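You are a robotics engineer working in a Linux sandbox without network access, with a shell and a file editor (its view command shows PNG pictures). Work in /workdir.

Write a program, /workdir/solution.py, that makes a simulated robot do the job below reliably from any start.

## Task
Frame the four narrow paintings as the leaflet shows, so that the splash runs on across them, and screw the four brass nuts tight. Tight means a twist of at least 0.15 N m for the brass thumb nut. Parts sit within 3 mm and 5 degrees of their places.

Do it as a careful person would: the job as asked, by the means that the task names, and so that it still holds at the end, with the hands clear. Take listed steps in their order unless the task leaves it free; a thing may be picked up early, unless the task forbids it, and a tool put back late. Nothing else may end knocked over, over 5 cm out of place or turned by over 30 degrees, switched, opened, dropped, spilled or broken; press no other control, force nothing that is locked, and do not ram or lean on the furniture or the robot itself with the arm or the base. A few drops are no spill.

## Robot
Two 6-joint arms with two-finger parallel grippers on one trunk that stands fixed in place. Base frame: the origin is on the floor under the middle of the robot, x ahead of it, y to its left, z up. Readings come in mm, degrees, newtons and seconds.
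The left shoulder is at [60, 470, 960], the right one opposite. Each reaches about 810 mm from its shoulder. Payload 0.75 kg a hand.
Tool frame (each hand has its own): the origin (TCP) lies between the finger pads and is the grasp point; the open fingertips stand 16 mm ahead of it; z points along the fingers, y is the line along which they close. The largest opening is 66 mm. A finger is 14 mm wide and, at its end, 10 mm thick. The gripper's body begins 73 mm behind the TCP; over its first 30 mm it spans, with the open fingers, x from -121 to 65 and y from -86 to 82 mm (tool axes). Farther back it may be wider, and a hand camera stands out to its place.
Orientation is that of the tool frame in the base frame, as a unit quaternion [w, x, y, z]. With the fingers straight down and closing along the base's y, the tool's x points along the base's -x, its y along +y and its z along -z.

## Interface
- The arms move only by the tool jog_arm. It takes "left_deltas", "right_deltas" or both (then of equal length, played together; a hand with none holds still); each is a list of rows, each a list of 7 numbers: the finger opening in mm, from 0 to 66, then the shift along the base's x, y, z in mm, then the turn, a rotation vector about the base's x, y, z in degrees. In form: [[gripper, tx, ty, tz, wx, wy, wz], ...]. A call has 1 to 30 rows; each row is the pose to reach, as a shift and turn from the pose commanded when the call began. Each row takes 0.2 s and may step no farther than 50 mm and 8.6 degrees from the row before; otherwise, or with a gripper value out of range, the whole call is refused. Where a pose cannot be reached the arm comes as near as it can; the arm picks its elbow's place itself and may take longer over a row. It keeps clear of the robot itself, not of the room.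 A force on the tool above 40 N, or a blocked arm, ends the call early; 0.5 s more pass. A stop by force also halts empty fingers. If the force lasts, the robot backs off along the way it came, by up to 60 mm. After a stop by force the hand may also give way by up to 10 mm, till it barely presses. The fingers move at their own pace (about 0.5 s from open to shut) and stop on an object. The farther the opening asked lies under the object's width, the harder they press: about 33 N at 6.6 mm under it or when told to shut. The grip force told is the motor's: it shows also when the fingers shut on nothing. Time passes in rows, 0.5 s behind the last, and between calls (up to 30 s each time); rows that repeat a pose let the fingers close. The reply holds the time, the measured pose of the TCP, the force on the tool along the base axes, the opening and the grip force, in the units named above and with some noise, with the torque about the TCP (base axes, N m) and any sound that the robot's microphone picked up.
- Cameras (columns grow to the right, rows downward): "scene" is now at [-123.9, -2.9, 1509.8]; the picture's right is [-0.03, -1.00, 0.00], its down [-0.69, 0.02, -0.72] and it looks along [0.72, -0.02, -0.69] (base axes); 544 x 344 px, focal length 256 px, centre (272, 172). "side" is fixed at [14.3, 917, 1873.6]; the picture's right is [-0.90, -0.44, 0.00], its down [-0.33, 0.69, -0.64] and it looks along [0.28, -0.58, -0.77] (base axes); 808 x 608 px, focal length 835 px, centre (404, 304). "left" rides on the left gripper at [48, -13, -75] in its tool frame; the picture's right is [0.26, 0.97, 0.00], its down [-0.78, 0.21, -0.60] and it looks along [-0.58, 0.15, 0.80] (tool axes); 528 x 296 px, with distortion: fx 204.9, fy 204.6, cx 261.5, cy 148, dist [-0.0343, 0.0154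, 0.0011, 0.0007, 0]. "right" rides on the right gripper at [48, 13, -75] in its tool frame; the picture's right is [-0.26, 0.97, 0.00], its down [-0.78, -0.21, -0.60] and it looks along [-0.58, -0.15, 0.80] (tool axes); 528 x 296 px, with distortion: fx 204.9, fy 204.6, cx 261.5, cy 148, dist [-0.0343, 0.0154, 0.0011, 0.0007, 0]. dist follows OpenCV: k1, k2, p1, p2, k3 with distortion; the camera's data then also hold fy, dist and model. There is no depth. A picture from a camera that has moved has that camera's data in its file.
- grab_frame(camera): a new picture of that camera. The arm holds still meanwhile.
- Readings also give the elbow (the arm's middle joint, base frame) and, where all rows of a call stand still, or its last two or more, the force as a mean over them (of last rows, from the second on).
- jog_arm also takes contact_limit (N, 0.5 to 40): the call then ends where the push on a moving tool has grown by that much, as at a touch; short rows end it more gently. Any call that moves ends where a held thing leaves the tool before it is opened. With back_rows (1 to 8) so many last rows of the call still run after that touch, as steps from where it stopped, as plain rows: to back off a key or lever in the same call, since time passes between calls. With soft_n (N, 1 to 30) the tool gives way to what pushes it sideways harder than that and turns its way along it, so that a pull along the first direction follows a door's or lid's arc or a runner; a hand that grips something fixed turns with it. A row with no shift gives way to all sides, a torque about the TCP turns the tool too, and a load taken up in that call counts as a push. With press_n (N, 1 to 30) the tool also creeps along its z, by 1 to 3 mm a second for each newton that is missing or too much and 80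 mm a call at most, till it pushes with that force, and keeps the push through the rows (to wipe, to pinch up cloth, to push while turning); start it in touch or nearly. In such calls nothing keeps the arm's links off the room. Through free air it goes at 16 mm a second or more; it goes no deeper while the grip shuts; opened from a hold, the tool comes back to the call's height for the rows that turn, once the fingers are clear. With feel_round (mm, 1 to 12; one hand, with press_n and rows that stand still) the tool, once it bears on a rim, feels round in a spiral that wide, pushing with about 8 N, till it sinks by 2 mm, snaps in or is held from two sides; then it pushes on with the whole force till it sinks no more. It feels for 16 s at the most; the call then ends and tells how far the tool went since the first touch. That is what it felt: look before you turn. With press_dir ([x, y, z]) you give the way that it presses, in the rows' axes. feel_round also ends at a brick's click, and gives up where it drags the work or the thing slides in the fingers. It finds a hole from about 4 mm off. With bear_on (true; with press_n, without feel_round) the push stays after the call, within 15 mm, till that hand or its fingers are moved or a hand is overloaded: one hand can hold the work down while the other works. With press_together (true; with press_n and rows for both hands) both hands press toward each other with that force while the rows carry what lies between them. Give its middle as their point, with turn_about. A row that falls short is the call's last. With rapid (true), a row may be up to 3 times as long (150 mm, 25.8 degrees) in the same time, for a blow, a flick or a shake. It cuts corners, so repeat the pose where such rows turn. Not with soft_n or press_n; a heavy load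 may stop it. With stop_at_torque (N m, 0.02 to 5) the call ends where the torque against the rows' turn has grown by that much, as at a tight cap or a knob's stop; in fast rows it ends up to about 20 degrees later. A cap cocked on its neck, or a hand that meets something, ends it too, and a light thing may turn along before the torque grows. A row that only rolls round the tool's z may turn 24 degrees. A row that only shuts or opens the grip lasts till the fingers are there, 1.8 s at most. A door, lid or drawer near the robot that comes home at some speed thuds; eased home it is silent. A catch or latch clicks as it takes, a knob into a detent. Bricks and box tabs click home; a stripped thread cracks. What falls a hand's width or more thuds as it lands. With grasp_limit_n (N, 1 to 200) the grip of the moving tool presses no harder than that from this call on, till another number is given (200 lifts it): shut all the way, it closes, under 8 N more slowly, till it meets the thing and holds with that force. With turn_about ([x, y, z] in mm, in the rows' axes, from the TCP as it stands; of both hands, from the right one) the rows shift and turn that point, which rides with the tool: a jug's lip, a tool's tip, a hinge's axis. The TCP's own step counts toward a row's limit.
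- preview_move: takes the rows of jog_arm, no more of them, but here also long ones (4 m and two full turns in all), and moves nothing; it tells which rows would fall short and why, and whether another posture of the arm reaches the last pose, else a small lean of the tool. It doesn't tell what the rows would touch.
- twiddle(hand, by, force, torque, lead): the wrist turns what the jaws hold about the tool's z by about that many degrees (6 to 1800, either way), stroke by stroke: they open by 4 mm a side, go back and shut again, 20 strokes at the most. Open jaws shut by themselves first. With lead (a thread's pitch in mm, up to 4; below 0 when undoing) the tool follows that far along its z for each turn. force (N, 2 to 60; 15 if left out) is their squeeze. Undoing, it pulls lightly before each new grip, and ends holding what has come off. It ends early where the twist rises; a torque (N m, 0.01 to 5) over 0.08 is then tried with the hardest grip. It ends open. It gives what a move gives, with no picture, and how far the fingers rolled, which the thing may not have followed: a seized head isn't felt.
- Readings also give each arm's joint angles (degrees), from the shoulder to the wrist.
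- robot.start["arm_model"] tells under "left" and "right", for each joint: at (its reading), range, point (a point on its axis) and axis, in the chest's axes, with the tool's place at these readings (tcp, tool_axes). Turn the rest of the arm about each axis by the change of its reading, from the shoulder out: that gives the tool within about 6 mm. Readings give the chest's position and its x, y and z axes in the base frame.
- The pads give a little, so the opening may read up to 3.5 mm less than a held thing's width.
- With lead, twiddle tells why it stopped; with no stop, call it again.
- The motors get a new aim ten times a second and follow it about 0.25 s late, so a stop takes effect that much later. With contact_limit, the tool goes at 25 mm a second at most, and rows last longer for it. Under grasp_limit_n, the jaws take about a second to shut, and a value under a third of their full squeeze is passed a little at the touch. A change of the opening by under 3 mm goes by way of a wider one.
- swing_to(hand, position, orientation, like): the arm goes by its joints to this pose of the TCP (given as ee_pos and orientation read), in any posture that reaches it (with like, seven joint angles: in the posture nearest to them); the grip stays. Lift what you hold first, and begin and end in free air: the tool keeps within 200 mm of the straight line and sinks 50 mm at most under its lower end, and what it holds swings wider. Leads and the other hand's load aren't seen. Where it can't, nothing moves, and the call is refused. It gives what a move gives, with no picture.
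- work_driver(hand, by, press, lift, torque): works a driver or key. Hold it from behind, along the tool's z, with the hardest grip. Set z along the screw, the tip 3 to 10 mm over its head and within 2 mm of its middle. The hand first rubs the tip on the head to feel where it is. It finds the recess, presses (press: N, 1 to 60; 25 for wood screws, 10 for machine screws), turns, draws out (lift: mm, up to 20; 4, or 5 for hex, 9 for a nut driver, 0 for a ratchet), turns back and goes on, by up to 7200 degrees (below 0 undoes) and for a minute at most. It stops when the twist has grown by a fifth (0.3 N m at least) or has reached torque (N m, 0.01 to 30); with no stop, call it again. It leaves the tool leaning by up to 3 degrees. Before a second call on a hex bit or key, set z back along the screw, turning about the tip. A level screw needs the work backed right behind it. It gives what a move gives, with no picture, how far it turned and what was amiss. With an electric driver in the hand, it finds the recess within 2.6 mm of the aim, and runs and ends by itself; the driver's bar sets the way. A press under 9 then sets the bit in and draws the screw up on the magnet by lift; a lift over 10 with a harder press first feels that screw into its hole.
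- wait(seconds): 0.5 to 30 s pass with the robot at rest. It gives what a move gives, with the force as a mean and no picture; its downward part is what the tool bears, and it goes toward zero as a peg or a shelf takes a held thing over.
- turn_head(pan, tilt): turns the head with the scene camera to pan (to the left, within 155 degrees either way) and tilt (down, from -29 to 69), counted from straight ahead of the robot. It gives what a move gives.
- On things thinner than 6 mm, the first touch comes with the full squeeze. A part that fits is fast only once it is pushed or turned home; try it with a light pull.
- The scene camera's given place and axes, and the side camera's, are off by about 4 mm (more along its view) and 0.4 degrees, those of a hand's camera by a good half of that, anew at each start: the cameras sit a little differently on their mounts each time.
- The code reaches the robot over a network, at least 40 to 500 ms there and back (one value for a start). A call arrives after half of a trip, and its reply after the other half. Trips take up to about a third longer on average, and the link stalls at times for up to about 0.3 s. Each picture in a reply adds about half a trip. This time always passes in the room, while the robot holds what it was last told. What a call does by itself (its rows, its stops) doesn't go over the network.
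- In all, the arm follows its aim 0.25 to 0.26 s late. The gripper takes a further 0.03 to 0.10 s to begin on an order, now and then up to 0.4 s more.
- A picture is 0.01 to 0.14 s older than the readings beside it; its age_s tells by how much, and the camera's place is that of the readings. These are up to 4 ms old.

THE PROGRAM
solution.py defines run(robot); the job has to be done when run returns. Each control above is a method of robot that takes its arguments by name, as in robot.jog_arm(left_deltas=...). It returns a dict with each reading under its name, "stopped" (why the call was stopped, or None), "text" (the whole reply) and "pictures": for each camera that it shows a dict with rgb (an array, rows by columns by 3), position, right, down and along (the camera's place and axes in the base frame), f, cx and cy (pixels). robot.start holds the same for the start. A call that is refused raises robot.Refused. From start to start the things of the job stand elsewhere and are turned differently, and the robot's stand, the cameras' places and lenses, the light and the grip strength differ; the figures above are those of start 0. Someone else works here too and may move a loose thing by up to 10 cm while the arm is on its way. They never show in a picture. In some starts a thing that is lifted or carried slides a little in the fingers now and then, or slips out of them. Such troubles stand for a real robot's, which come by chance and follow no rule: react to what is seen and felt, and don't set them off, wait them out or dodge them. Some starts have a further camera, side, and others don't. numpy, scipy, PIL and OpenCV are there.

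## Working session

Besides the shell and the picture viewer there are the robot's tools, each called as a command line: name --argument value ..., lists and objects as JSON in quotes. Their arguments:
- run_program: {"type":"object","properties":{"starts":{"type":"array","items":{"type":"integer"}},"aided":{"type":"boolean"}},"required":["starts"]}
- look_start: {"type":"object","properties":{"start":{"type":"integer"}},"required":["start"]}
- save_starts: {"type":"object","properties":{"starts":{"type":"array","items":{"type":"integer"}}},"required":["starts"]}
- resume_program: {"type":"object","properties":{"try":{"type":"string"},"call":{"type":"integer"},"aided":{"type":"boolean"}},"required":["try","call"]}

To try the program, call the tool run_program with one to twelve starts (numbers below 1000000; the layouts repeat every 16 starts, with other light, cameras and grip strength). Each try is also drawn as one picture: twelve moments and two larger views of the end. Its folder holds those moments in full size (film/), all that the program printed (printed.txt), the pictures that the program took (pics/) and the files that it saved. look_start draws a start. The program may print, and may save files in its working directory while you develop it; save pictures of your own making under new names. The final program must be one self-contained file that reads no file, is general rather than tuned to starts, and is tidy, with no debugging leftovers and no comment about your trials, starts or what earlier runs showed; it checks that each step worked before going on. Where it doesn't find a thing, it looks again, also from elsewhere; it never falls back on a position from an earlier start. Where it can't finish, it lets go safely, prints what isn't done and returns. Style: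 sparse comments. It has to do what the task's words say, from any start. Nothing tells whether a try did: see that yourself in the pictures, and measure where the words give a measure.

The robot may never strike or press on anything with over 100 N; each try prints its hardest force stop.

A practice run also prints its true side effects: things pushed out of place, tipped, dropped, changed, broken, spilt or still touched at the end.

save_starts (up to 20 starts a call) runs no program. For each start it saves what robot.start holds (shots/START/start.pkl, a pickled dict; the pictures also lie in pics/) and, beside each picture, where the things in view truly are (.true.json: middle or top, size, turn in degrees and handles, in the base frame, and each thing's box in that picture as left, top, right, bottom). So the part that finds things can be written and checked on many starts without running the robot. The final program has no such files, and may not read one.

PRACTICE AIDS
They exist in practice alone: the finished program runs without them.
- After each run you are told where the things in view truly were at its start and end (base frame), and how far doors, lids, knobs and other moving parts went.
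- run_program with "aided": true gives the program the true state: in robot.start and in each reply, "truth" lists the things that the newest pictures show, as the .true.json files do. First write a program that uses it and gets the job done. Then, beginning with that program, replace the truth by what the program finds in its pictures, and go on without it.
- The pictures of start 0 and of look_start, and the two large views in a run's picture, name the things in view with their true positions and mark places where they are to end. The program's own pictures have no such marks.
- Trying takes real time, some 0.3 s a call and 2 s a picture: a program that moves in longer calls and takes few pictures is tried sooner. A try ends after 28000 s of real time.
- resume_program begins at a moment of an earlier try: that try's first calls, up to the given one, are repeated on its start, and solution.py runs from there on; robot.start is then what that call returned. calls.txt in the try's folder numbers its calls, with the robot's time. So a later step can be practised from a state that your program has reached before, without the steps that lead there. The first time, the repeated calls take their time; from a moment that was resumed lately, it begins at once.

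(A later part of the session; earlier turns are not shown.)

```bash
cd /workdir; cat dev/src/60_job.py dev/src/70_run.py
```

```text
# ---------------------------------------------------------------- the job

STUD_TIP, NUT_ON_STUD, STROKE = 9, 6, 326
ASIDE = [(0, 0), (0, 0), (2, 0), (-2, 0), (0, 2), (0, -2)]
NUT_GRASP = flat(0, 0, 5 + 15.7) @ DOWN


@dataclass
class Joint:
    """How a part goes onto its pegs, block or studs."""
    entry: float  # how far above its seat it first meets them
    reach: float  # from its middle to where it meets them
    lead: float  # how much lower the near end goes in
    home: float  # how far above its seat it may be let go
    slack: float  # and how much more where it sticks

    @property
    def ends(self):
        return np.array([(-self.reach, 0, 0), (self.reach, 0, 0)])


JOINTS = {'block': Joint(11, 40, 0, 2.5, 1.5), 'painting': Joint(12, 65, 0, 3, 1.5),
          'long rail': Joint(33, 144.5, 11, 3, 5), 'short rail': Joint(21, 97, 11, 3, 5)}


class Job:
    def __init__(self, robot):
        self.robot = robot
        self.arms = [Arm(robot, side) for side in ('left', 'right')]
        self.board = flat(450, 0, MAT_TOP)
        self.bench = Bench(self.board)
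        self.parts = []
        self.tints = {}
        self.move = None
        self.setbacks = 0

    # ------------------------------------------------------------ looking

    def sorted_colours(self, view, camera):
        seen = view.mat_tint(self.bench.ground(self.bench.mat))
        self.tints[camera] = max(self.tints.get(camera, (1, (0.14, 0.17))), seen, key=lambda t: t[0])
        view.sort_colours(self.tints[camera][1], self.bench.ground(self.bench.area))
        return view

    def look(self, arm, margin=4):
        return self.sorted_colours(arm.look(margin), arm.side)

    def overview(self):
        for arm in self.arms:
            self.park(arm)
        return self.sorted_colours(View(self.robot.grab_frame(camera='scene')['pictures']['scene']), 'scene')

    def find_frame(self, view):
        """Finds the board, with all that is mounted on it, anywhere in the head's picture."""
        if any('rail' in part.kind and part.state == 'mounted' for part in self.parts):
            view.colours['dark'] = np.maximum(view.colours['dark'], view.colours['rail'])
        places = grid(np.arange(300, 620, 15), span(300, 15), [MAT_TOP], np.arange(-90, 90, 10))
        best = places[rate(view, 'board', places, 18).argmax()]
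        place, score = climb(functools.partial(rate, view, 'board', margin=7), best, [(6, 4), (3, 2), (1.5, 1)])
        found = best_fit(self.fit_frame(view, flat(*place) @ pose((x, 0, 0)), 5, (2, 2)) for x in (0, -7, -14, 7))
        note('frame', place.round(), '%.2f' % score, found.pose[:3, 3].round(), 'm%.2f' % found.match)
        if score < 0.4 or found.match < 0.4:
            raise Trouble('the backboard was not found')
        self.shift_board(found.pose)

    def calibrate(self, arm):
        calibration, count, arm.error = Calibration(arm, self.board), 0, np.zeros(len(DOUBT))
        arm.move(flat(400, 430 * arm.sign, 900, -60 * arm.sign) @ DOWN)
        calibration.add_fingers(self.look(arm, margin=None))
        for yaw, lean, distance in SIGHTINGS:
            target = apply(self.board, (0, 40 * arm.sign, 0))
            T = sighting(arm, target, yaw * arm.sign, (lean[0] * arm.sign, lean[1]), distance)
            if arm.reaches(T):
                arm.move(T)
                count += calibration.add_board(self.look(arm), first=not count)
        if count < 4 or calibration.spread > 2:
            raise Trouble(f'the {arm.side} arm could not be calibrated')
        arm.move(arm.rest)

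    def prepare(self):
        """Finds the board, calibrates both arms against it and finds the parts."""
        for arm in self.arms:
            arm.swing(arm.rest)
        for pan, tilt in ((0, 50), (12, 46), (-12, 54), (0, 42)):
            self.robot.turn_head(pan=pan, tilt=tilt)
            try:
                self.find_frame(self.overview())
                self.bench = Bench(self.board)
                for arm in self.arms:
                    self.calibrate(arm)
                return self.survey()
            except Trouble as trouble:
                note('TROUBLE', trouble)
                reason = trouble
        raise reason

    def survey(self):
        self.parts = self.bench.detect(self.overview(), self.board)

    def others(self, part):
        return [other for other in self.parts if other is not part and other.state != 'lost']

    def solids(self, part):
        return [(BOARD, self.board)] + [(other.shape, other.pose) for other in self.others(part)]

    def shift_board(self, T):
        T = flat(*T[:2, 3], MAT_TOP, yaw_of(T))
        for part in self.parts:
            if part.state in ('staged', 'mounted'):
                part.pose = T @ inv(self.board) @ part.pose
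        self.board = T

    def fit_frame(self, view, guess, doubt, radii=(6, 4, 2, 2)):
        members = [(BOARD, np.eye(4))] + [(p.on_board, inv(self.board) @ p.pose) for p in self.parts if p.state == 'mounted']
        hiding = [(p.shape, p.pose) for p in self.others(None) if p.state != 'mounted']
        return fit(view, members, guess, [doubt, doubt, 1, 0.25, 0.25, 0.3 * doubt], radii, hiding)

    def track_board(self, view):
        """Fits the board with all that is mounted on it; gives its pose as this view has it."""
        for reach, turn in ((6, 2), (18, 4)):
            offsets = sorted(grid(span(reach, 6), span(reach, 6), span(turn, turn)), key=np.linalg.norm)
            found = best_fit(self.fit_frame(view, self.board @ flat(x, y, 0, yaw), 2) for x, y, yaw in offsets)
            if found.match > 0.8 and found.ends > 0.65:
                break
        if found.match < 0.7 or found.merit < 0.65:
            raise FrameMoved('the frame is not where it was')
        self.shift_board(found.pose)
        return found.pose

    def candidates(self, part, view, area, wary=True):
        """Places that look like the part, leaving out known parts that look alike."""
        alike = part.shape.colours[:1] + ('canvas',) * (wary and part.name == 'nut')
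        known = [apply(other.pose, other.shape.corners) for other in self.others(part)
                 if other.shape.colours[0] in alike and part.panel is None]
        return [T for _, T in self.bench.candidates(view.without(known, 1), part.name, part.panel, area, self.solids(part))]

    def locate(self, part, view):
        """Finds the part in a hand's picture, near where it was thought to be."""
        if part.state == 'staged' and part.name != 'nut' and self.confirm(part, view, least=0.8):
            return True
        for radius in (25, 120):
            for T in self.candidates(part, view, part.pose[:2, 3] + [[-radius], [radius]], wary=radius > 25)[:3]:
                if self.confirm(part, view, self.bench.lies(view, part.name, T, self.solids(part))):
                    return True
        return False

    def confirm(self, part, view, guesses=None, least=0.6):
        """Fits the part's edges, starting from each guess (kind, pose); tells whether it is there."""
        solids, nut = self.solids(part), part.name == 'nut'
        guesses = guesses or (self.bench.lies(view, 'nut', levelled(part.pose), solids) if nut else [(part.kind, part.pose)])
        found = self.bench.best_lie(view, [guess for guess in guesses if guess[0] == guesses[0][0]], solids)
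        rivals = [guess for guess in guesses if guess[0] != found.kind]
        hollow = hollowness(view, found.pose @ pose((0, 0, 16))) if nut else 0
        note('first', found.kind, 'm%.2f e%.2f h%.2f' % (found.match, found.ends, hollow))
        if rivals and (found.match < least or hollow > 0.2 if nut else found.merit < 0.9):
            rival = self.bench.best_lie(view, rivals, solids)
            note('rival', rival.kind, 'm%.2f e%.2f' % (rival.match, rival.ends))
            found = rival if rival.merit > found.merit + (0 if nut else 0.1) else found
        middle = apply(found.pose, [(0, 0, SHAPES[found.kind].height / 2)])
        note('seen', found.kind, middle[0].round(), 'y%.0f t%.0f m%.2f e%.2f' % (yaw_of(found.pose), tilt_of(found.pose), found.match, found.ends))
        known = any(distance_to(other.shape.boxes, apply(inv(other.pose), middle))[0] < 0
                    for other in self.others(part) if other.name == part.name)
        if found.match < least or found.ends < 0.5 or found.seen < 30 or known:
            return False
        if part.panel is not None and panel_misfit(view, found.pose).argmin() != 2 * part.panel:
            note('wrong panel', panel_misfit(view, found.pose).ravel().round(1))
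            return False
        if part.name in HOLES:
            self.tell_way_up(part, view, found)
        part.kind, part.pose = found.kind, found.pose
        if nut:
            part.pose = flat(*middle[0] - (0, 0, part.shape.height / 2), yaw_of(found.pose))
        return True

    def tell_way_up(self, part, view, found):
        """Corrects the fit of a block or nut by whether the face that shows has the underside's holes."""
        T, height = found.pose @ SHAPES[found.kind].upright, SHAPES[part.name].height
        facing = T[:3, 2] @ unit(view.eye - T[:3, 3])
        spots = [T @ pose((x, 0, height * (facing > 0))) for x in HOLES[part.name]]
        hollows = [hollowness(view, spot) for spot in spots if abs(facing) > 0.3 and view.sees(spot[:3, 3])]
        note('face %.2f' % facing, np.round(hollows, 2))
        reverse = (min(hollows) > 0.25) == (facing > 0) if hollows else T[:3, 2] @ (part.pose @ part.shape.upright)[:3, 2] < 0
        if reverse and 'fallen' in found.kind:
            found.pose = found.pose @ flat(0, 0, 0, 180)
        elif reverse:
            found.kind = 'upturned ' + part.name if found.kind == part.name else part.name

    def inspect(self, part, move=None):
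        """Looks at the part from close by; it is lost if it is not there."""
        arm = move.arm if move else self.arms[int(part.pose[1, 3] < 0)]
        toward = unit(part.pose[:3, 3] - arm.shoulder) @ part.pose[:3, 0]
        arm.grip = 66
        self.travel(arm, lookout(arm, part, move.taking if move else levelled(part.pose) @ flat(0, 0, 0, 180 * (toward < 0)) @ DOWN))
        view = self.look(arm)
        if not self.locate(part, view):
            part.state = 'lost'
            return False
        for other in self.others(part):
            if other.state == 'loose' and other.name != 'nut' and apart(part.kind, part.pose, other.kind, other.pose) < 30:
                self.confirm(other, view, least=0.75)
        return True

    def wide_views(self, near):
        """Pictures of the bench from the head, and then from the hands, beginning near the given point."""
        yield self.overview()
        targets = apply(self.bench.origin, grid((-40, 130, 290), (-480, -160, 160, 480), [MAT_TOP]))
        for target in sorted(targets, key=lambda target: np.linalg.norm(target - near)):
            arm = self.arms[int(target[1] < 0)]
            arm.grip = 66
            self.travel(arm, sighting(arm, target, 0, (0, 0), 330))
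            yield self.look(arm)

    def search(self, part):
        """Looks for a lost part from afar, and from close by wherever something looks like it."""
        tried = []
        for view in self.wide_views(part.pose[:3, 3]):
            view.cover([self.bench.leaflet] * bool(view.eye[2] > 1300), 0)
            for wary in (True, False)[:1 + (part.name == 'nut')]:
                for T in self.candidates(part, view, self.bench.area, wary)[:2]:
                    if all(np.linalg.norm(T[:2, 3] - place) > 20 for place in tried):
                        tried.append(T[:2, 3])
                        part.kind, part.pose = part.name, T
                        note('try', part.kind, T[:3, 3].round())
                        if self.inspect(part):
                            part.state = 'staged'
                            return
        raise Trouble(f'a {part.name} was not found')

    def find_held(self, move, view):
        """Corrects the grasp by what the hand's camera sees of the held part."""
        part, arm = move.part, move.arm
        if arm.opening < part.shape.width - 5:
            raise Trouble(f'a {part.name} slipped from the fingers')
        pinch = pose(apply(move.grasp, (3.6, 0, 10)))
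        guess, sigma = arm.tool @ inv(move.grasp) @ pinch, [3, 0.3, 2, 1, 3, 0.5]
        slides = [(0, 0, 0), (-5, 0, 0), (5, 0, 0), (0, -5, 0), (0, 0, 4), (0, 0, -4), (-10, 0, 0), (10, 0, 0),
                  (-17, 0, 0), (17, 0, 0)]
        found = best_fit(fit(view, [(part.shape, inv(pinch))], guess @ pose((x, 0, z), (0, pitch, 0)), sigma, (10, 6, 4, 2, 2))
                         for x, z, pitch in slides)
        if found.match > 0.6:
            move.grasp = pinch @ inv(found.pose) @ arm.tool
        part.pose = arm.tool @ inv(move.grasp)

    def check_seat(self, arm, part):
        """Looks whether the part lies where it was put; if it seems not to, looks again from elsewhere."""
        nut = part.kind == 'nut'
        sigma = [1.2, 1.2, 3, 0.5, 0.5, 0.01] if nut else [1.2, 1.2, 0.8, 0.4, 0.3, 0.6]
        above = lookout(arm, part, arm.tool)
        for T in (above, arm.within_reach(raised(above @ pose((-25, 0, 0), (0, 0, np.sign(arm.q[5]) * arm.sign * 40)), 25))):
            self.travel(arm, T)
            view, seat = self.look(arm), inv(self.board) @ part.pose
            goal = self.track_board(view) @ seat
            found = fit(view, [(part.on_board, np.eye(4))], goal, sigma, (4, 2, 2), self.solids(part))
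            note('put', gap(goal, found.pose).round(1), 'm%.2f' % found.match)
            if found.match > (0.5 if nut else 0.78) and np.linalg.norm(gap(goal, found.pose)[:2]) < 3.5:
                return True
        return False

    # ------------------------------------------------------------ moving

    def travel(self, arm, goal):
        """Up, across above everything, and down to the goal."""
        for other in self.arms:
            if other is not arm and goal is not arm.rest:
                self.park(other)
        top = max(apply(T, shape.corners)[:, 2].max() for shape, T in self.solids(self.move and self.move.part))
        top += 25 * any(part.state == 'lost' and not self.move for part in self.parts)
        height = top + 14 + (self.move.grasp[2, 3] if self.move else 25)
        ends = [raised(T, max(0, height - T[2, 3])) for T in (arm.tool, goal)]
        limit = self.bench.origin[0, 3] + 170
        across = np.linalg.norm((ends[0] - ends[1])[:2, 3]) > 60
        inside = [moved(T, (limit - T[0, 3], 0, 0)) for T in ends if across and T[0, 3] > limit + 30]
        stops = [arm.within_reach(T) for T in (ends[0], *inside, ends[1])] + [goal]
        stops = [B for A, B in zip([arm.tool] + stops, stops) if not np.allclose(A, B, atol=1e-3)]
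        if stops:
            arm.move(*stops)

    def park(self, arm):
        if np.linalg.norm((arm.tool - arm.rest)[:3, 3]) > 30:
            self.travel(arm, arm.rest)

    def planner(self, part):
< truncated lines 283-300 >
...rn rim.max() > core.min() + 2

    def choose(self, parts, seat):
        """Looks at the parts from close by, till the best move is that of a part which was seen so."""
        seen = []
        while not (move := self.plan(parts, seat, seen)) or move.part not in seen:
            if len(seen) == len(parts):
                raise Trouble(f'no {parts[0].name} can be reached')
            seen.append(move.part if move else next(part for part in parts if part not in seen))
            if not self.inspect(seen[-1], move):
                raise Trouble(f'a {parts[0].name} is not where it was')
        return move

    def fetch(self, parts, seat):
        """Picks up one of the parts."""
        for _ in range(3):
            move = self.choose(parts, seat)
            arm, part, planner = move.arm, move.part, self.planner(move.part)
            openings = [min(66, part.shape.width + extra) for extra in (18, 13, 8, 5)]
            arm.grip = max(openings, key=lambda opening: min(planner.room(move.taking[None], opening)[0], 2.5))
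            self.travel(arm, raised(move.taking, 32))
            kind, before = part.kind, part.pose
            if self.confirm(part, self.look(arm)) and part.kind == kind and np.linalg.norm(gap(before, part.pose)[3:]) < 12:
                break
            parts = [part]
        else:
            part.state = 'lost'
            raise Trouble(f'a {part.name} could not be made out')
        arm.move(raised(move.taking, 20), move.taking)
        for lower in (2, 4):
            if (arm.tool - move.taking)[2, 3] > 2.2:
                arm.move(raised(move.taking, -lower))
        arm.set_grip(0)
        slip = gap(move.taking, arm.tool)
        note('grip %.1f' % arm.opening, slip[:3].round(1))
        if not -4.5 < arm.opening - part.shape.width < 1.5 or (arm.tool - move.taking)[2, 3] > 5:
            part.state = 'lost'
            raise Trouble(f'a {part.name} was not gripped well')
        move.grasp = move.grasp @ pose(slip[:3] * (1, 0, 1), slip[3:] * (0, 1, 0))
        move.origin = (part.state, arm.tool @ inv(move.grasp))
        part.state, part.turns, self.move = 'held', 0, move

    def release(self, arm, aside=(0, 0, 0)):
        """Opens the fingers a little and lifts them; going aside first, they push a tipped part over."""
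        self.move = None
        arm.set_grip(min(66, max(arm.grip, arm.opening + 5)))
        if np.any(aside):
            arm.move(raised(moved(arm.tool, aside), -2), step=6)
        arm.move(arm.within_reach(raised(arm.tool, 21)))
        arm.grip = 66

    def hover(self, move, seat, height):
        """Takes the held part over the seat and looks; gives the picture and the board's pose in it."""
        self.travel(move.arm, move.arm.within_reach(raised(self.board @ seat, height) @ move.grasp))
        view = self.look(move.arm)
        self.find_held(move, view)
        return view, self.track_board(view) if plan_distance('board', np.eye(4), seat[None, :3, 3])[0] < 0 else self.board

    def put(self, move):
        """Sets the held part on its seat or stage and lets go; tells whether it lies on its seat."""
        arm, part = move.arm, move.part
        seat = inv(self.board) @ move.goal
        if not move.final:
            goal = self.hover(move, seat, 30)[1] @ seat
            arm.move(raised(goal, 4) @ move.grasp)
            arm.move(raised(goal, -2) @ move.grasp, step=8)
        elif part.kind == 'nut':
            self.hang(move, seat)
            seat = raised(seat, NUT_ON_STUD)
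        else:
            self.insert(move, seat)
        part.pose, part.state = self.board @ seat, 'staged'
        if tilt_of(part.pose) > 40:
            part.kind = part.name if 'fallen' in part.kind else 'fallen ' + part.name
            part.pose = moved(levelled(part.pose), 18 * unit(part.pose[:3, 2] * (1, 1, 0)))
            part.pose[2, 3] = self.bench.height(part.pose[None, :3, 3])[0]
        self.release(arm, move.shove)
        return move.final and self.check_seat(arm, part)

    def insert(self, move, seat):
        """Lowers the held part step by step, near end first; where it sticks, the wrist feels about."""
        arm, part, joint = move.arm, move.part, JOINTS[move.part.kind]
        board = self.hover(move, seat, joint.entry + 30)[1]

        def at(heights, aside=(0, 0)):
            pitch = np.degrees((heights[0] - heights[1]) / (2 * joint.reach))
            return board @ seat @ pose((*aside, np.mean(heights)), (0, pitch, 0)) @ move.grasp

        def watch():
            """The ends of the part, from their places in the seat."""
            nonlocal board
            view = self.look(arm)
            self.find_held(move, view)
            found = best_fit((self.fit_frame(view, board @ pose((x, y, 0)), 1)
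                              for x, y in ((0, 0), (4, 0), (-4, 0), (0, 4), (0, -4))), 0.75, 0.5)
            board = found.pose if found.match > 0.75 else board
            self.shift_board(board)
            E = apply(inv(board @ seat) @ part.pose, joint.ends) - joint.ends
            note('>', ' '.join('%.1f' % v for v in (*E[0], *E[1, 1:])), 'm%.2f' % found.match)
            return apply(inv(board @ seat) @ part.pose, joint.ends) - joint.ends

        tilt = np.array([0, joint.lead])
        for _ in range(3):
            arm.move(at(joint.entry + 4 + tilt))
            if abs(watch()[:, :2]).max() < 3.5:
                break
        heights, stuck = joint.entry + 3 + tilt, 0
        arm.settle(at(heights), apply(inv(move.grasp), joint.ends[:1]), 0.7)
        for _ in range(20):
            seeking = heights[0] > joint.entry - 3.5
            if stuck:
                high = (heights > heights.max() - 3) | seeking
                start = min(heights[0], joint.entry + 1) + 2.5 + tilt if seeking else heights + 2.5 * high
                goal, aside = np.minimum(start - 7.5 * high, heights), np.array(ASIDE[stuck - 1]) * seeking
                on_stud = not seeking and heights[1] > joint.entry - 3.5
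                arm.move(at(start, aside))
                arm.feel(at(start, aside), at(goal, aside), 0.5 if on_stud and joint.lead else 2,
                         0 if seeking and joint.lead else min(1, 45 * (1 + stuck * on_stud) / joint.reach))
            else:
                goal = heights[0] - 10 + tilt if seeking else np.minimum(heights, max(heights.max() - 11, -2))
                goal = np.maximum(goal, joint.home - 5)
                arm.move(at(goal), step=4)
            note('w' if stuck else 'd')
            heights = watch()[:, 2]
            if heights.max() < joint.home + joint.slack * min(stuck, 1):
                return
            lag = heights - goal
            stuck = stuck + 1 if (lag[0] if seeking else lag.max()) > 3 + (not stuck) else 0
            if stuck > len(ASIDE):
                break
        raise Trouble(f'a {part.kind} does not go in')

    # ------------------------------------------------------------ the nuts

    def hang(self, move, seat):
        """Sets the held nut on its stud, which it shows by sinking lower than beside the stud's middle."""
        arm = move.arm
        at = lambda height, aside=0: raised(goal, height) @ move.grasp @ pose((0, aside, 0))
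        height = lambda: (inv(goal) @ arm.tool @ inv(move.grasp))[2, 3]
        for attempt in range(4):
            view, board = self.hover(move, seat, 50 + 8 * attempt)
            stud = find_stud(view, board @ seat)
            goal = board @ seat if stud is None else stud
            note('stud', 'none' if stud is None else gap(board @ seat, goal)[:2].round(1))
            arm.move(at(STUD_TIP + 6, 6))
            arm.move(at(STUD_TIP - 7, 6), step=4)
            rim, ray = height(), view.eye - goal[:3, 3]
            goal = moved(goal, np.clip(rim - STUD_TIP, -4, 4) * ray / ray[2] * (1, 1, 0))
            arm.move(at(rim + 4, 6), at(rim + 4))
            arm.settle(at(rim + 3), apply(inv(move.grasp), np.zeros((1, 3))), 0.6)
            arm.move(at(rim - 7), step=4)
            note('rim %.1f down %.1f' % (rim, rim - height()))
            if height() > rim - 1.8:
                arm.move(at(rim + 1.5))
                arm.feel(at(rim + 1.5), at(rim - 7), 2, 0)
                note('felt %.1f' % (rim - height()))
            if rim - 6 < height() <= rim - 1.8:
                return
        raise Trouble('a nut does not go onto its stud')

    def plumb(self, seat):
        """The arm for turning the nut at this seat, and how far it is from reaching it with ease."""
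        lack = lambda arm: arm.stretch(self.board @ seat @ NUT_GRASP) - 576
        arm = min(self.arms, key=lack)
        return arm, lack(arm)

    def bring_in_reach(self, seat):
        """Pushes the frame round from the other side till the seat is in reach from straight above."""
        if self.plumb(seat)[1] < 0:
            return
        side = -np.sign(seat[1, 3])
        arm = self.arms[int(side < 0)]
        at = lambda out: self.board @ flat(80, side * (162 + out), 28, -90 * side) @ DOWN
        arm.grip = 4
        self.travel(arm, raised(at(12), 45))
        self.track_board(self.look(arm))
        arm.move(at(12))
        for _ in range(10):
            depth = min(self.plumb(seat)[1] + 2, 7)
            arm.move(at(-depth - 6), step=4)
            self.shift_board(self.board @ flat(0, -0.65 * depth * side, 0, -0.25 * depth * side))
            self.track_board(self.look(arm))
            note('pushed', self.board[:2, 3].round(), '%.1f lack %.1f' % (yaw_of(self.board), self.plumb(seat)[1]))
            if self.plumb(seat)[1] < -2:
                break
        arm.move(at(8), raised(at(8), 40))
        if self.plumb(seat)[1] > 8:
            raise Trouble('a stud is out of reach')

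    def screw(self, nut, seat):
        """Turns the nut down in long strokes, till a slow turn meets more than the twist that is asked for."""
        arm = self.plumb(seat)[0]
        back = STROKE / 2 * arm.sign
        grasp = NUT_GRASP @ flat(0, 0, 0, arm.sign * (arm.joints(self.board @ seat @ NUT_GRASP)[5] - back))
        arm.grip = 40
        self.travel(arm, raised(self.board @ seat, 45) @ grasp)
        tool = self.track_board(self.look(arm)) @ seat @ grasp

        def turn(to, step, twist):
            """One stroke; tells whether the twist ended it."""
            arm.roll(back, 23, openings=(29, 0))
            if abs(arm.opening - 20) > 2.5:
                raise Trouble('a nut was not gripped well')
            free = arm.roll(to, step, stop_at_torque=twist)
            nut.turns += abs(arm.q[5] - back) / 360
            return not free

        def spin():
            return any(turn(-back, 20, 0.1) for _ in range(9))

        def test(twist):
            return turn(back - 40 * arm.sign, 2, twist)

        def astride(action, *args):
            arm.move(raised(tool, 20), tool)
            arm.settle(tool, np.zeros((1, 3)), 0.7)
            resisted = action(*args)
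            self.release(arm)
            arm.swing(raised(arm.tool, 5))
            arm.grip = 40
            return resisted

        for twist in (0.22, 0.19, 0.17):
            if astride(spin) and nut.turns > 4 and astride(test, twist):
                nut.pose = self.board @ seat
                return
        raise Trouble('a nut did not get tight')

    # ------------------------------------------------------------ step by step

    def recover(self, part, seat):
        """Finds a lost part; one that slipped over its seat may have fallen into it."""
        if np.linalg.norm((part.pose - self.board @ seat)[:2, 3]) < 15 and part.kind == part.name:
            part.pose, part.state = raised(self.board @ seat, NUT_ON_STUD * (part.kind == 'nut')), 'staged'
            seated = self.check_seat(self.arms[int(part.pose[1, 3] < 0)], part)
            part.state = 'mounted' if seated else 'lost'
        if part.state == 'lost':
            self.search(part)

    def place(self, kind, seat, panel):
        """Brings a part to the seat, unless one is there."""
        parts = [part for part in self.parts if (part.name, part.panel) == (kind, panel)]
        for _ in range(7):
            for part in parts:
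                if part.state == 'lost':
                    self.recover(part, seat)
                if part.state == 'mounted' and np.linalg.norm((part.pose - self.board @ seat)[:2, 3]) < 9:
                    return part
            self.fetch([p for p in parts if p.state == 'staged'] or [p for p in parts if p.state == 'loose'], seat)
            move = self.move
            if self.put(move):
                move.part.state = 'mounted'
        raise Trouble(f'a {kind} does not stay in its place')

    def mount(self, kind, seat, panel):
        if kind != 'nut':
            return self.place(kind, seat, panel)
        self.bring_in_reach(seat)
        nut = self.place(kind, seat, panel)
        try:
            self.screw(nut, seat)
        except Trouble:
            arm = self.plumb(seat)[0]
            self.release(arm)
            if not self.check_seat(arm, nut):
                nut.state = 'lost'
            raise

    def let_go(self, lay_back):
        move = self.move
        if move and lay_back and move.arm.opening > move.part.shape.width - 5:
            state, T = move.origin
            self.travel(move.arm, raised(T, 5) @ move.grasp)
            move.arm.move(raised(T, -2) @ move.grasp, step=8)
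            move.part.pose, move.part.state = T, state
        elif move:
            move.part.pose, move.part.state = move.arm.tool @ inv(move.grasp), 'lost'
        for arm in self.arms:
            if np.linalg.norm((arm.tool - arm.rest)[:3, 3]) > 30:
                self.release(arm)
                self.park(arm)
                arm.swing(arm.rest)

    def withdraw(self):
        """Lays a held part back where it was taken, and takes the hands away."""
        for attempt in range(5):
            try:
                return self.let_go(lay_back=attempt < 3)
            except (Trouble, self.robot.Refused) as trouble:
                note('TROUBLE in withdraw', trouble)
                continue

    def do(self, step):
        trouble = None
        for self.setbacks in range(8):
            try:
                if isinstance(trouble, FrameMoved):
                    self.find_frame(self.overview())
                return self.mount(*step)
            except (Trouble, self.robot.Refused) as error:
                note('TROUBLE', error)
                trouble = error
                self.withdraw()
        raise trouble


def run(robot):
    job, left = Job(robot), list(STEPS)
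    try:
        job.prepare()
        while left:
            job.do(left[0])
            left.pop(0)
        print('The paintings are framed and the four nuts are tight.')
    except (Trouble, robot.Refused) as trouble:
        kinds = collections.Counter(kind for kind, _, _ in left)
        print(f'Stopped: {trouble}. Not done:', ', '.join(f'{count} x {kind}' for kind, count in kinds.items()))
    job.withdraw()
```

```bash
cd /workdir; sed -n 280,303p dev/src/60_job.py; cat dev/src/30_arm.py dev/src/45_bench.py
```

```text
            self.travel(arm, arm.rest)

    def planner(self, part):
        return Planner(self.arms, self.bench, self.board, part, self.solids(part), max(0, self.setbacks - 1))

    def plan(self, parts, seat, seen=()):
        """The best move of any of the parts, or None; those that were seen from close by are preferred."""
        seat, parts = self.board @ seat, sorted(parts, key=lambda part: part not in seen)
        upright = [self.planner(part) for part in parts if part.kind == part.name]
        moves = [move for p in upright if not self.aslant(p.part) and (move := p.direct(p.part.pose, seat))]
        if not moves or min(move.cost for move in moves) > 11:
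            moves += itertools.islice(filter(None, (p.by_stage(seat, p.stages()) for p in upright)), 1)
        moves = moves or [move for part in parts if part.kind != part.name and (move := self.planner(part).tipping())]
        return min(moves, key=lambda move: move.cost - 2 * (move.part in seen), default=None)

    def aslant(self, part):
        """A nut that lies on an edge has to be set down and taken anew."""
        if part.kind != 'nut':
            return False
        rim, core = (self.bench.height(apply(part.pose, lathe([(radius, 0)])), self.solids(part)) for radius in (11, 4))
        return rim.max() > core.min() + 2

    def choose(self, parts, seat):
        """Looks at the parts from close by, till the best move is that of a part which was seen so."""
# ---------------------------------------------------------------- the arms

DOWN = pose(turn=(0, 180, 0))
UPPER_ARM, FOREARM, HAND = np.array([59.55, 0, 300]), 300, 199.7
REACH = 598
JOINT_RANGE = np.array([(-170, -100, 15, -100, 15, -170), (170, 69.5, 172, 100, 122, 170)])
MOUNT = {'left': pose((47.67, -12.68, -75), (-31.18, -23.98, 72.42)),
         'right': pose((47.67, 12.68, -75), (-25.71, -33.37, 100.78))}
# Doubt about the joint zeros, the arm's stand (shift, turn) and the camera's mount (shift, turn).
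DOUBT = np.array([0.7, 0.7, 0.7, 3.5, 3.5, 3.5, 10, 10, 6, 0.4, 0.4, 0.7, 3, 2, 3, 0.25, 0.25, 0.25])


def orientation(quaternion):
    w, x, y, z = quaternion
    return Rotation.from_quat([x, y, z, w]).as_rotvec(degrees=True)


class Arm:
    """One arm. `error` maps its readings to true poses; `aim` is the commanded joint angles."""

    def __init__(self, robot, side):
        self.robot, self.side = robot, side
        self.sign = 1 if side == 'left' else -1
        self.shoulder = np.array([60, 470 * self.sign, 960.0])
        self.rest = flat(250, 570 * self.sign, 960) @ DOWN
        self.error = np.zeros(len(DOUBT))
        self.grip = 66
        self.take(robot.start)
        self.aim = None

    def chain(self, q):
        s = self.sign
        return (pose(self.shoulder, (0, 0, -s * q[0])) @ pose(turn=(0, q[1], 0))
                @ pose(UPPER_ARM, (0, q[2] - 90, 0)) @ pose((FOREARM, 0, 0), (-s * q[3], 0, 0))
                @ pose(turn=(0, q[4], 0)) @ pose(turn=(-s * q[5], 0, 0)) @ pose((HAND, 0, 0), (0, 90, 0)))

    def unchain(self, T):
        x, y, z, tcp = np.moveaxis(T[..., :3, :], (-1, -2), (0, 1))
        wrist = ((tcp - HAND * z).T - self.shoulder).T
        a, b = np.linalg.norm(UPPER_ARM), FOREARM
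        d = np.minimum(np.linalg.norm(wrist, axis=0), a + b - 0.5)
        bend = np.arctan2(UPPER_ARM[0], UPPER_ARM[2])
        pan = np.arctan2(wrist[1], wrist[0])
        rise = np.arctan2(wrist[2], np.hypot(*wrist[:2])) + np.arccos((a * a + d * d - b * b) / (2 * a * d))
        elbow = np.pi - np.arccos((a * a + b * b - d * d) / (2 * a * b)) + bend
        dip = elbow - rise - bend
        ahead = np.array([np.cos(pan) * np.cos(dip), np.sin(pan) * np.cos(dip), -np.sin(dip)])
        beside = np.array([-np.sin(pan), np.cos(pan), 0 * pan])
        roll = np.arctan2((beside * z).sum(0), -(np.cross(ahead, beside, axis=0) * z).sum(0))
        pitch = np.arccos(np.clip((ahead * z).sum(0), -1, 1))
        spin = np.arctan2((ahead * y).sum(0), -(ahead * x).sum(0))
        s = self.sign
        return np.degrees(np.stack([-s * pan, np.pi / 2 - rise - bend, elbow, -s * roll, pitch, -s * spin], -1))

    def stand(self, error):
        return pose(self.shoulder + error[6:9], error[9:12]) @ pose(-self.shoulder)

    def tool_at(self, q, error):
        return self.stand(error) @ self.chain(q + error[:6])

    def camera_at(self, q, error):
        return self.tool_at(q, error) @ turned(moved(MOUNT[self.side], error[12:15]), error[15:])

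    @property
    def tool(self):
        return self.tool_at(self.q, self.error)

    def joints(self, T):
        return self.unchain(inv(self.stand(self.error)) @ T) - self.error[:6]

    def stretch(self, T):
        """How far the wrist is from the shoulder; it counts more where the upper arm gets no lower."""
        wrist = T[..., :3, 3] - HAND * T[..., :3, 2] - self.shoulder - self.error[6:9]
        radius, height = np.hypot(wrist[..., 0], wrist[..., 1]), wrist[..., 2]
        return np.maximum(np.hypot(radius, height), np.hypot(np.maximum(radius - 300, 0), height - 58) + 298)

    def reaches(self, T):
        q = self.joints(T)
        return (self.stretch(T) <= REACH) & ((q > JOINT_RANGE[0]) & (q < JOINT_RANGE[1])).all(-1)

    def within_reach(self, T):
        """T, drawn level toward the shoulder as far as need be."""
        back = np.r_[unit((self.shoulder - T[:3, 3] + HAND * T[:3, 2])[:2]), 0]
        for _ in range(200):
            if self.stretch(T) <= REACH:
                break
            T = moved(T, 2 * back)
        return T

    def take(self, reply):
        """Takes in a reply; the rounded joint angles and tool pose together give finer angles."""
        coarse = np.delete(reply[self.side + '_joint angles'], 2)
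        read = pose(reply[self.side + '_ee_pos'], orientation(reply[self.side + '_orientation']))
        scale = np.array([0.1, 0.1, 0.1, 0.05, 0.05, 0.05])
        miss = lambda q: np.r_[gap(read, self.chain(q)) / scale, (q - coarse) / 0.04]
        slopes = np.transpose([miss(coarse + d) - miss(coarse) for d in 0.01 * np.eye(6)]) / 0.01
        self.q = coarse - np.linalg.lstsq(slopes, miss(coarse), rcond=None)[0]
        self.opening = reply[self.side + '_opening']
        self.reply = reply

    def play(self, q):
        """Where gravity leaves each joint from its aim, and how far friction holds it either way."""
        radius = np.hypot(*(apply(self.chain(q), (0, 0, -HAND)) - self.shoulder)[:2]) - 280
        low = np.array([-0.18, radius / 700, -0.2, -0.25, -0.25, -0.28])
        high = np.array([0.18, 1.7 + radius / 225, 0.88, 0.25, 0.25, 0.28])
        return (low + high) / 2, (high - low) / 2

    def jog(self, rows, aim, **options):
        """Plays the rows, which end at the aim; tells whether they ran to their end."""
        self.take(self.robot.jog_arm(**{self.side + '_deltas': np.array(rows, float).tolist()}, **options))
        stopped = self.reply['stopped'] or 'out of reach' in self.reply['text'] and 'fell short'
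        self.aim = self.q - self.play(self.q)[0] if stopped else aim
        if stopped and 'torque grew' not in stopped:
            raise Trouble(f'the {self.side} arm {stopped}')
        return not stopped

    def send(self, aims):
        while aims:
            start, rows = self.chain(self.aim), []
            for q in aims[:30]:
                T = self.chain(q)
                if rows and abs(q - self.aim).max() > 110:
                    break
                rows.append((self.grip, *(T - start)[:3, 3], *rotvec(T @ inv(start))))
            self.jog(rows, aims[len(rows) - 1], rapid=True)
            aims = aims[len(rows):]

    def roll(self, angle, step, openings=None, **options):
        """Turns the last joint alone; openings are those for the way and for its end."""
        turn, axis = self.sign * (self.aim[5] - angle), self.chain(self.aim)[:3, 2]
        turns = np.linspace(0, turn, int(np.ceil(abs(turn) / step)) + 1)
        way, self.grip = openings or (self.grip, self.grip)
        rows = [(way, 0, 0, 0, *a * axis) for a in (*turns, turn)] + [(self.grip, 0, 0, 0, *turn * axis)]
        return self.jog(rows, np.r_[self.aim[:5], angle], **options)

    def path(self, start, goal, step):
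        """Joint angles along the straight line between two postures, turning about the vertical."""
        A, B = self.tool_at(start, self.error), self.tool_at(goal, self.error)
        yaw = self.sign * (goal - start) @ (-1, 0, 0, 0, 0, 1)
        yaw += rotvec(pose(turn=(0, 0, -yaw)) @ B @ inv(A))[2]
        shift, lean = (B - A)[:3, 3], rotvec(pose(turn=(0, 0, -yaw)) @ B @ inv(A))
        least = max(np.linalg.norm(shift) / step, (abs(goal - start) / (6, 6, 9, 10, 10, 14)).max(), 2)
        for count in itertools.count(int(np.ceil(least))):
            route = [start]
            for t in np.arange(1, count) / count:
                t *= 1.5 - 0.5 * t * t
                q = self.joints(self.within_reach(moved(turned(turned(A, t * lean), (0, 0, t * yaw)), t * shift)))
                q[5] += 360 * np.round((route[-1][5] - q[5]) / 360)
                route.append(np.clip(q, *JOINT_RANGE))
            route.append(goal)
            turns = [np.linalg.norm(gap(self.chain(a), self.chain(b))[3:]) for a, b in zip(route, route[1:])]
            if max(turns) < 22 or count > 60:
                return route[1:]

    def follow(self, route, pressing=False):
        """Goes through the postures, aiming off against gravity and friction."""
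        aims, last, way = [], self.q, np.zeros(6)
        for q in route + route[-1:]:
            going = abs(q - last) > 0.06
            way, last = np.where(going, np.sign(q - last), way), np.where(going, q, last)
            way[1] = 1 if pressing else way[1]
            sag, friction = self.play(q)
            aims.append(q - sag + way * friction)
        self.send(aims + [route[-1] - sag])

    def move(self, *poses, step=40):
        postures = [self.q] + [np.clip(self.joints(T), *JOINT_RANGE) for T in poses]
        self.follow([q for a, b in zip(postures, postures[1:]) for q in self.path(a, b, step)])

    def settle(self, T, points, tolerance):
        """Nudges the joints till the points (in the tool's frame) are where T has them, in plan."""
        for _ in range(5):
            miss = (apply(self.tool, points) - apply(T, points))[:, :2]
            if np.linalg.norm(miss, axis=1).max() < tolerance:
                return
            self.follow([self.joints(moved(T, (0, 0, np.clip(self.tool[2, 3] - T[2, 3], -1, 3))))])

    def feel(self, start, end, radius, sweep):
        """Sinks slowly from start to end while the light wrist joints alone circle and yaw."""
        way, route = gap(start, end), []
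        for t in np.arange(1, 29) / 28:
            wrist = start @ pose(t * way[:3], t * way[3:]) @ pose((0, 0, -HAND))
            size, phase = (0.5 + t) * (t < 1), 8 * np.pi * t
            lean = np.r_[np.degrees(radius / HAND) * np.array([np.cos(phase), np.sin(phase)]), sweep * np.sin(0.75 * phase)]
            route.append(self.joints(turned(wrist, size * lean) @ pose((0, 0, HAND))))
        self.follow(route, pressing=True)

    def swing(self, T):
        """Goes by the joints, in free air; after it the commanded pose is known exactly."""
        q = self.joints(T)
        aim = q - self.play(q)[0]
        goal = self.chain(aim)
        x, y, z, w = Rotation.from_matrix(goal[:3, :3]).as_quat()
        self.take(self.robot.swing_to(hand=self.side, position=goal[:3, 3].tolist(),
                                      orientation=[float(v) for v in (w, x, y, z)],
                                      like=np.insert(aim, 2, 0).tolist()))
        self.aim = aim

    def set_grip(self, opening):
        self.grip = opening
        self.send([self.aim] * 2)

    def look(self, margin=4):
        view = View(self.robot.grab_frame(camera=self.side)['pictures'][self.side],
                    self.camera_at(self.q, self.error))
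        if margin is not None:
            view.cover_fingers(self.tool, self.opening, margin)
        return view


# ---------------------------------------------------------------- the workbench

class Bench:
    """The mat and the standing leaflet, which lie round the place where the board is at first."""

    def __init__(self, board):
        self.origin = flat(*board[:2, 3], 0)
        self.mat = board[:2, 3] + np.array([(-140, -450), (230, 450)])
        self.area = board[:2, 3] + np.array([(-140, -660), (400, 660)])
        self.leaflet = apply(self.origin, [(x, y, z) for x, z in ((249, 741), (396, 1005), (440, 741)) for y in (-212, 212)])
        self.leaflet_faces = ConvexHull(self.leaflet).equations

    def inside_mat(self, points):
        """How far the points are inside the mat's edge."""
        return -distance_to(self.mat[None], np.asarray(points)[:, :2])

    def height(self, points, solids=()):
        """The height of the bench at the points, or of the solids that lie there."""
        heights = np.where(self.inside_mat(points) > 0, MAT_TOP, TABLE_TOP) * 1.0
        for shape, T in solids:
            for box in shape.boxes:
                top = T[2, 3] + (box[1, 2] - (points[:, :2] - T[:2, 3]) @ T[:2, 2]) / T[2, 2]
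                over = distance_to(box[None, :, :2], apply(inv(T), np.c_[points[:, :2], top])[:, :2]) < 0
                heights[over] = np.maximum(heights, top)[over]
        return heights

    def ground(self, corners, step=8, solids=()):
        points = grid(np.arange(*corners[:, 0], step), np.arange(*corners[:, 1], step))
        return np.c_[points, self.height(points, solids)]

    def from_leaflet(self, points):
        return (points @ self.leaflet_faces[:, :3].T + self.leaflet_faces[:, 3]).max(1)

    def candidates(self, view, kind, panel, area, solids=()):
        """Places in the area that look like a part of the kind, the best first: (score, pose)."""
        shape, far = SHAPES[kind], view.eye[2] > 1300
        centres = self.ground(area, 3 if kind == 'nut' else 6 if panel is None else 9, solids)
        tops = centres + (0, 0, shape.height)
        pixels = view.project(tops)
        likely = (abs(pixels - view.centre) < view.centre).all(1) & (self.from_leaflet(centres) > -25)
        if panel is None:
            coloured, seen = view.read(view.colours[shape.colours[0]], pixels) > 0.4, view.sees(tops)
            likely &= coloured & seen if far or kind == 'nut' else coloured | ~seen
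            rough, fine = (functools.partial(rate, view, kind, margin=margin) for margin in (8, 5 if far else 3))
        else:
            rough = fine = splash_rating(view, panel, np.linalg.norm(view.eye - tops.mean(0)))
        centres, turn = centres[likely], 0 if kind == 'nut' else 300 / shape.length
        if not len(centres):
            return []
        yaws = np.arange(0, 180, 3 * turn or 180) if panel is None else np.arange(0, 360, 12)
        scores = np.array([rough(np.c_[centres, np.full(len(centres), yaw)]) for yaw in yaws])
        places, scores, found = np.c_[centres, yaws[scores.argmax(0)]], scores.max(0), []
        while len(found) < 9 and scores.max() > 0.2:
            best = places[scores.argmax()]
            scores[np.linalg.norm(places[:, :2] - best[:2], axis=1) < max(shape.width * 0.7, 18)] = 0
            place, score = climb(fine, best, [(3, 2 * turn), (2, turn), (1.2, turn / 2)][panel is None:])
            found.append((score, flat(*place)))
        return sorted((offer for offer in found if offer[0] > (0.33 if panel is None else 0.6)), key=lambda offer: -offer[0])

    def detect(self, view, board):
        """All the parts; those that do not show apart from the others are lost."""
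        parts = [Part(kind, board, 'lost', panel) for kind, _, panel in STEPS]
        taken, view = [('board', board)], view.without([self.leaflet], 0)
        for group in (['painting'], ['long rail', 'short rail', 'block'], ['nut']):
            if 'nut' in group:
                view.cover([apply(T, SHAPES[kind].corners) for kind, T in taken if kind == 'painting'], 0)
            sorts = {(part.kind, part.panel) for part in parts if part.kind in group}
            offers = [(score, T, sort) for sort in sorts for score, T in self.candidates(view, *sort, self.area)]
            for _, T, sort in sorted(offers, key=lambda offer: -offer[0]):
                part = next((part for part in parts if (part.kind, part.panel, part.state) == (*sort, 'lost')), None)
                if part and all(apart(part.kind, T, *rival) > -6 for rival in taken):
                    part.pose, part.state = T, 'loose'
                    taken.append((part.kind, T))
        return parts

    def rest(self, kind, T, solids):
        """The pose in which a part comes to lie when it is lowered at T."""
        plan = plan_points(kind) * (0.98, 0.85, 1)
        heights = self.height(apply(T, plan), solids)
        a, b, z = linprog((0, 0, 1), -(plan + (0, 0, 1)), -heights, bounds=[(-0.6, 0.6), (-0.6, 0.6), (0, None)]).x
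        return raised(T, z - T[2, 3]) @ pose(turn=np.degrees(np.arctan([b, -a, 0])))

    def lies(self, view, name, T, solids):
        """The ways in which a part that is seen at T may lie there: (kind, pose)."""
        ray = view.eye - apply(T, (0, 0, SHAPES[name].height))
        at = lambda z: moved(T, (z - T[2, 3]) * ray / ray[2])
        heights = self.height(apply(T, plan_points(name)), solids)
        if name == 'nut':
            poses = [at(z) for z in np.unique(np.percentile(heights, (10, 50, 90), method='nearest').round())]
            forms = [('fallen ', yaw) for yaw in range(0, 180, 30)]
        else:
            resting, level = self.rest(name, at(self.rest(name, T, solids)[2, 3]), solids), at(np.median(heights))
            half = gap(resting, level) / 2
            poses = [resting, level, resting @ pose(half[:3], half[3:])] if abs(half).max() > 0.2 else [level]
            forms = [('fallen ', 0), ('fallen ', 180), ('upturned ', 0)][:{'painting': 0, 'block': 1}.get(name)]
        return [(form + name, U @ flat(0, 0, 0, yaw)) for form, yaw in [('', 0)] + forms for U in poses]

    def refine(self, view, kind, T, others, loosely):
        """Fits a loose part's pose; at the mat's edge or on other parts it may lie aslant."""
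        inside = self.inside_mat(apply(T, plan_points(kind)))
        level = tilt_of(T) < 0.4 and (inside.min() > 4 or inside.max() < -4)
        lean = 0.3 if level and not loosely else 1
        tilts = np.minimum(lean ** 3 * 350 / np.array([SHAPES[kind].width, SHAPES[kind].length]), 8) + 0.2
        turns = (0.01, tilts[1], 20) if kind == 'fallen nut' else (*tilts, 0.01 if kind in ROUND else 3)
        found = fit(view, [(SHAPES[kind], np.eye(4))], T, [4, 4, 3.5 * lean, *turns], (6, 4, 2, 2), others)
        found.kind = kind
        return found

    def best_lie(self, view, guesses, others):
        """The best fit from any of the guesses (kind, pose)."""
        shifts = [(0, 0), (-6, 0), (6, 0), (0, -4), (0, 4)] + [(x, 0) for x in (-14, 14, -22, 22) if 'nut' not in guesses[0][0]]
        for loosely in (False, True):
            found = best_fit(best_fit((self.refine(view, kind, T @ pose((x, y, 0)), others, loosely) for kind, T in guesses), 1)
                             for x, y in shifts)
            if found.match > 0.72:
                break
        return found
```

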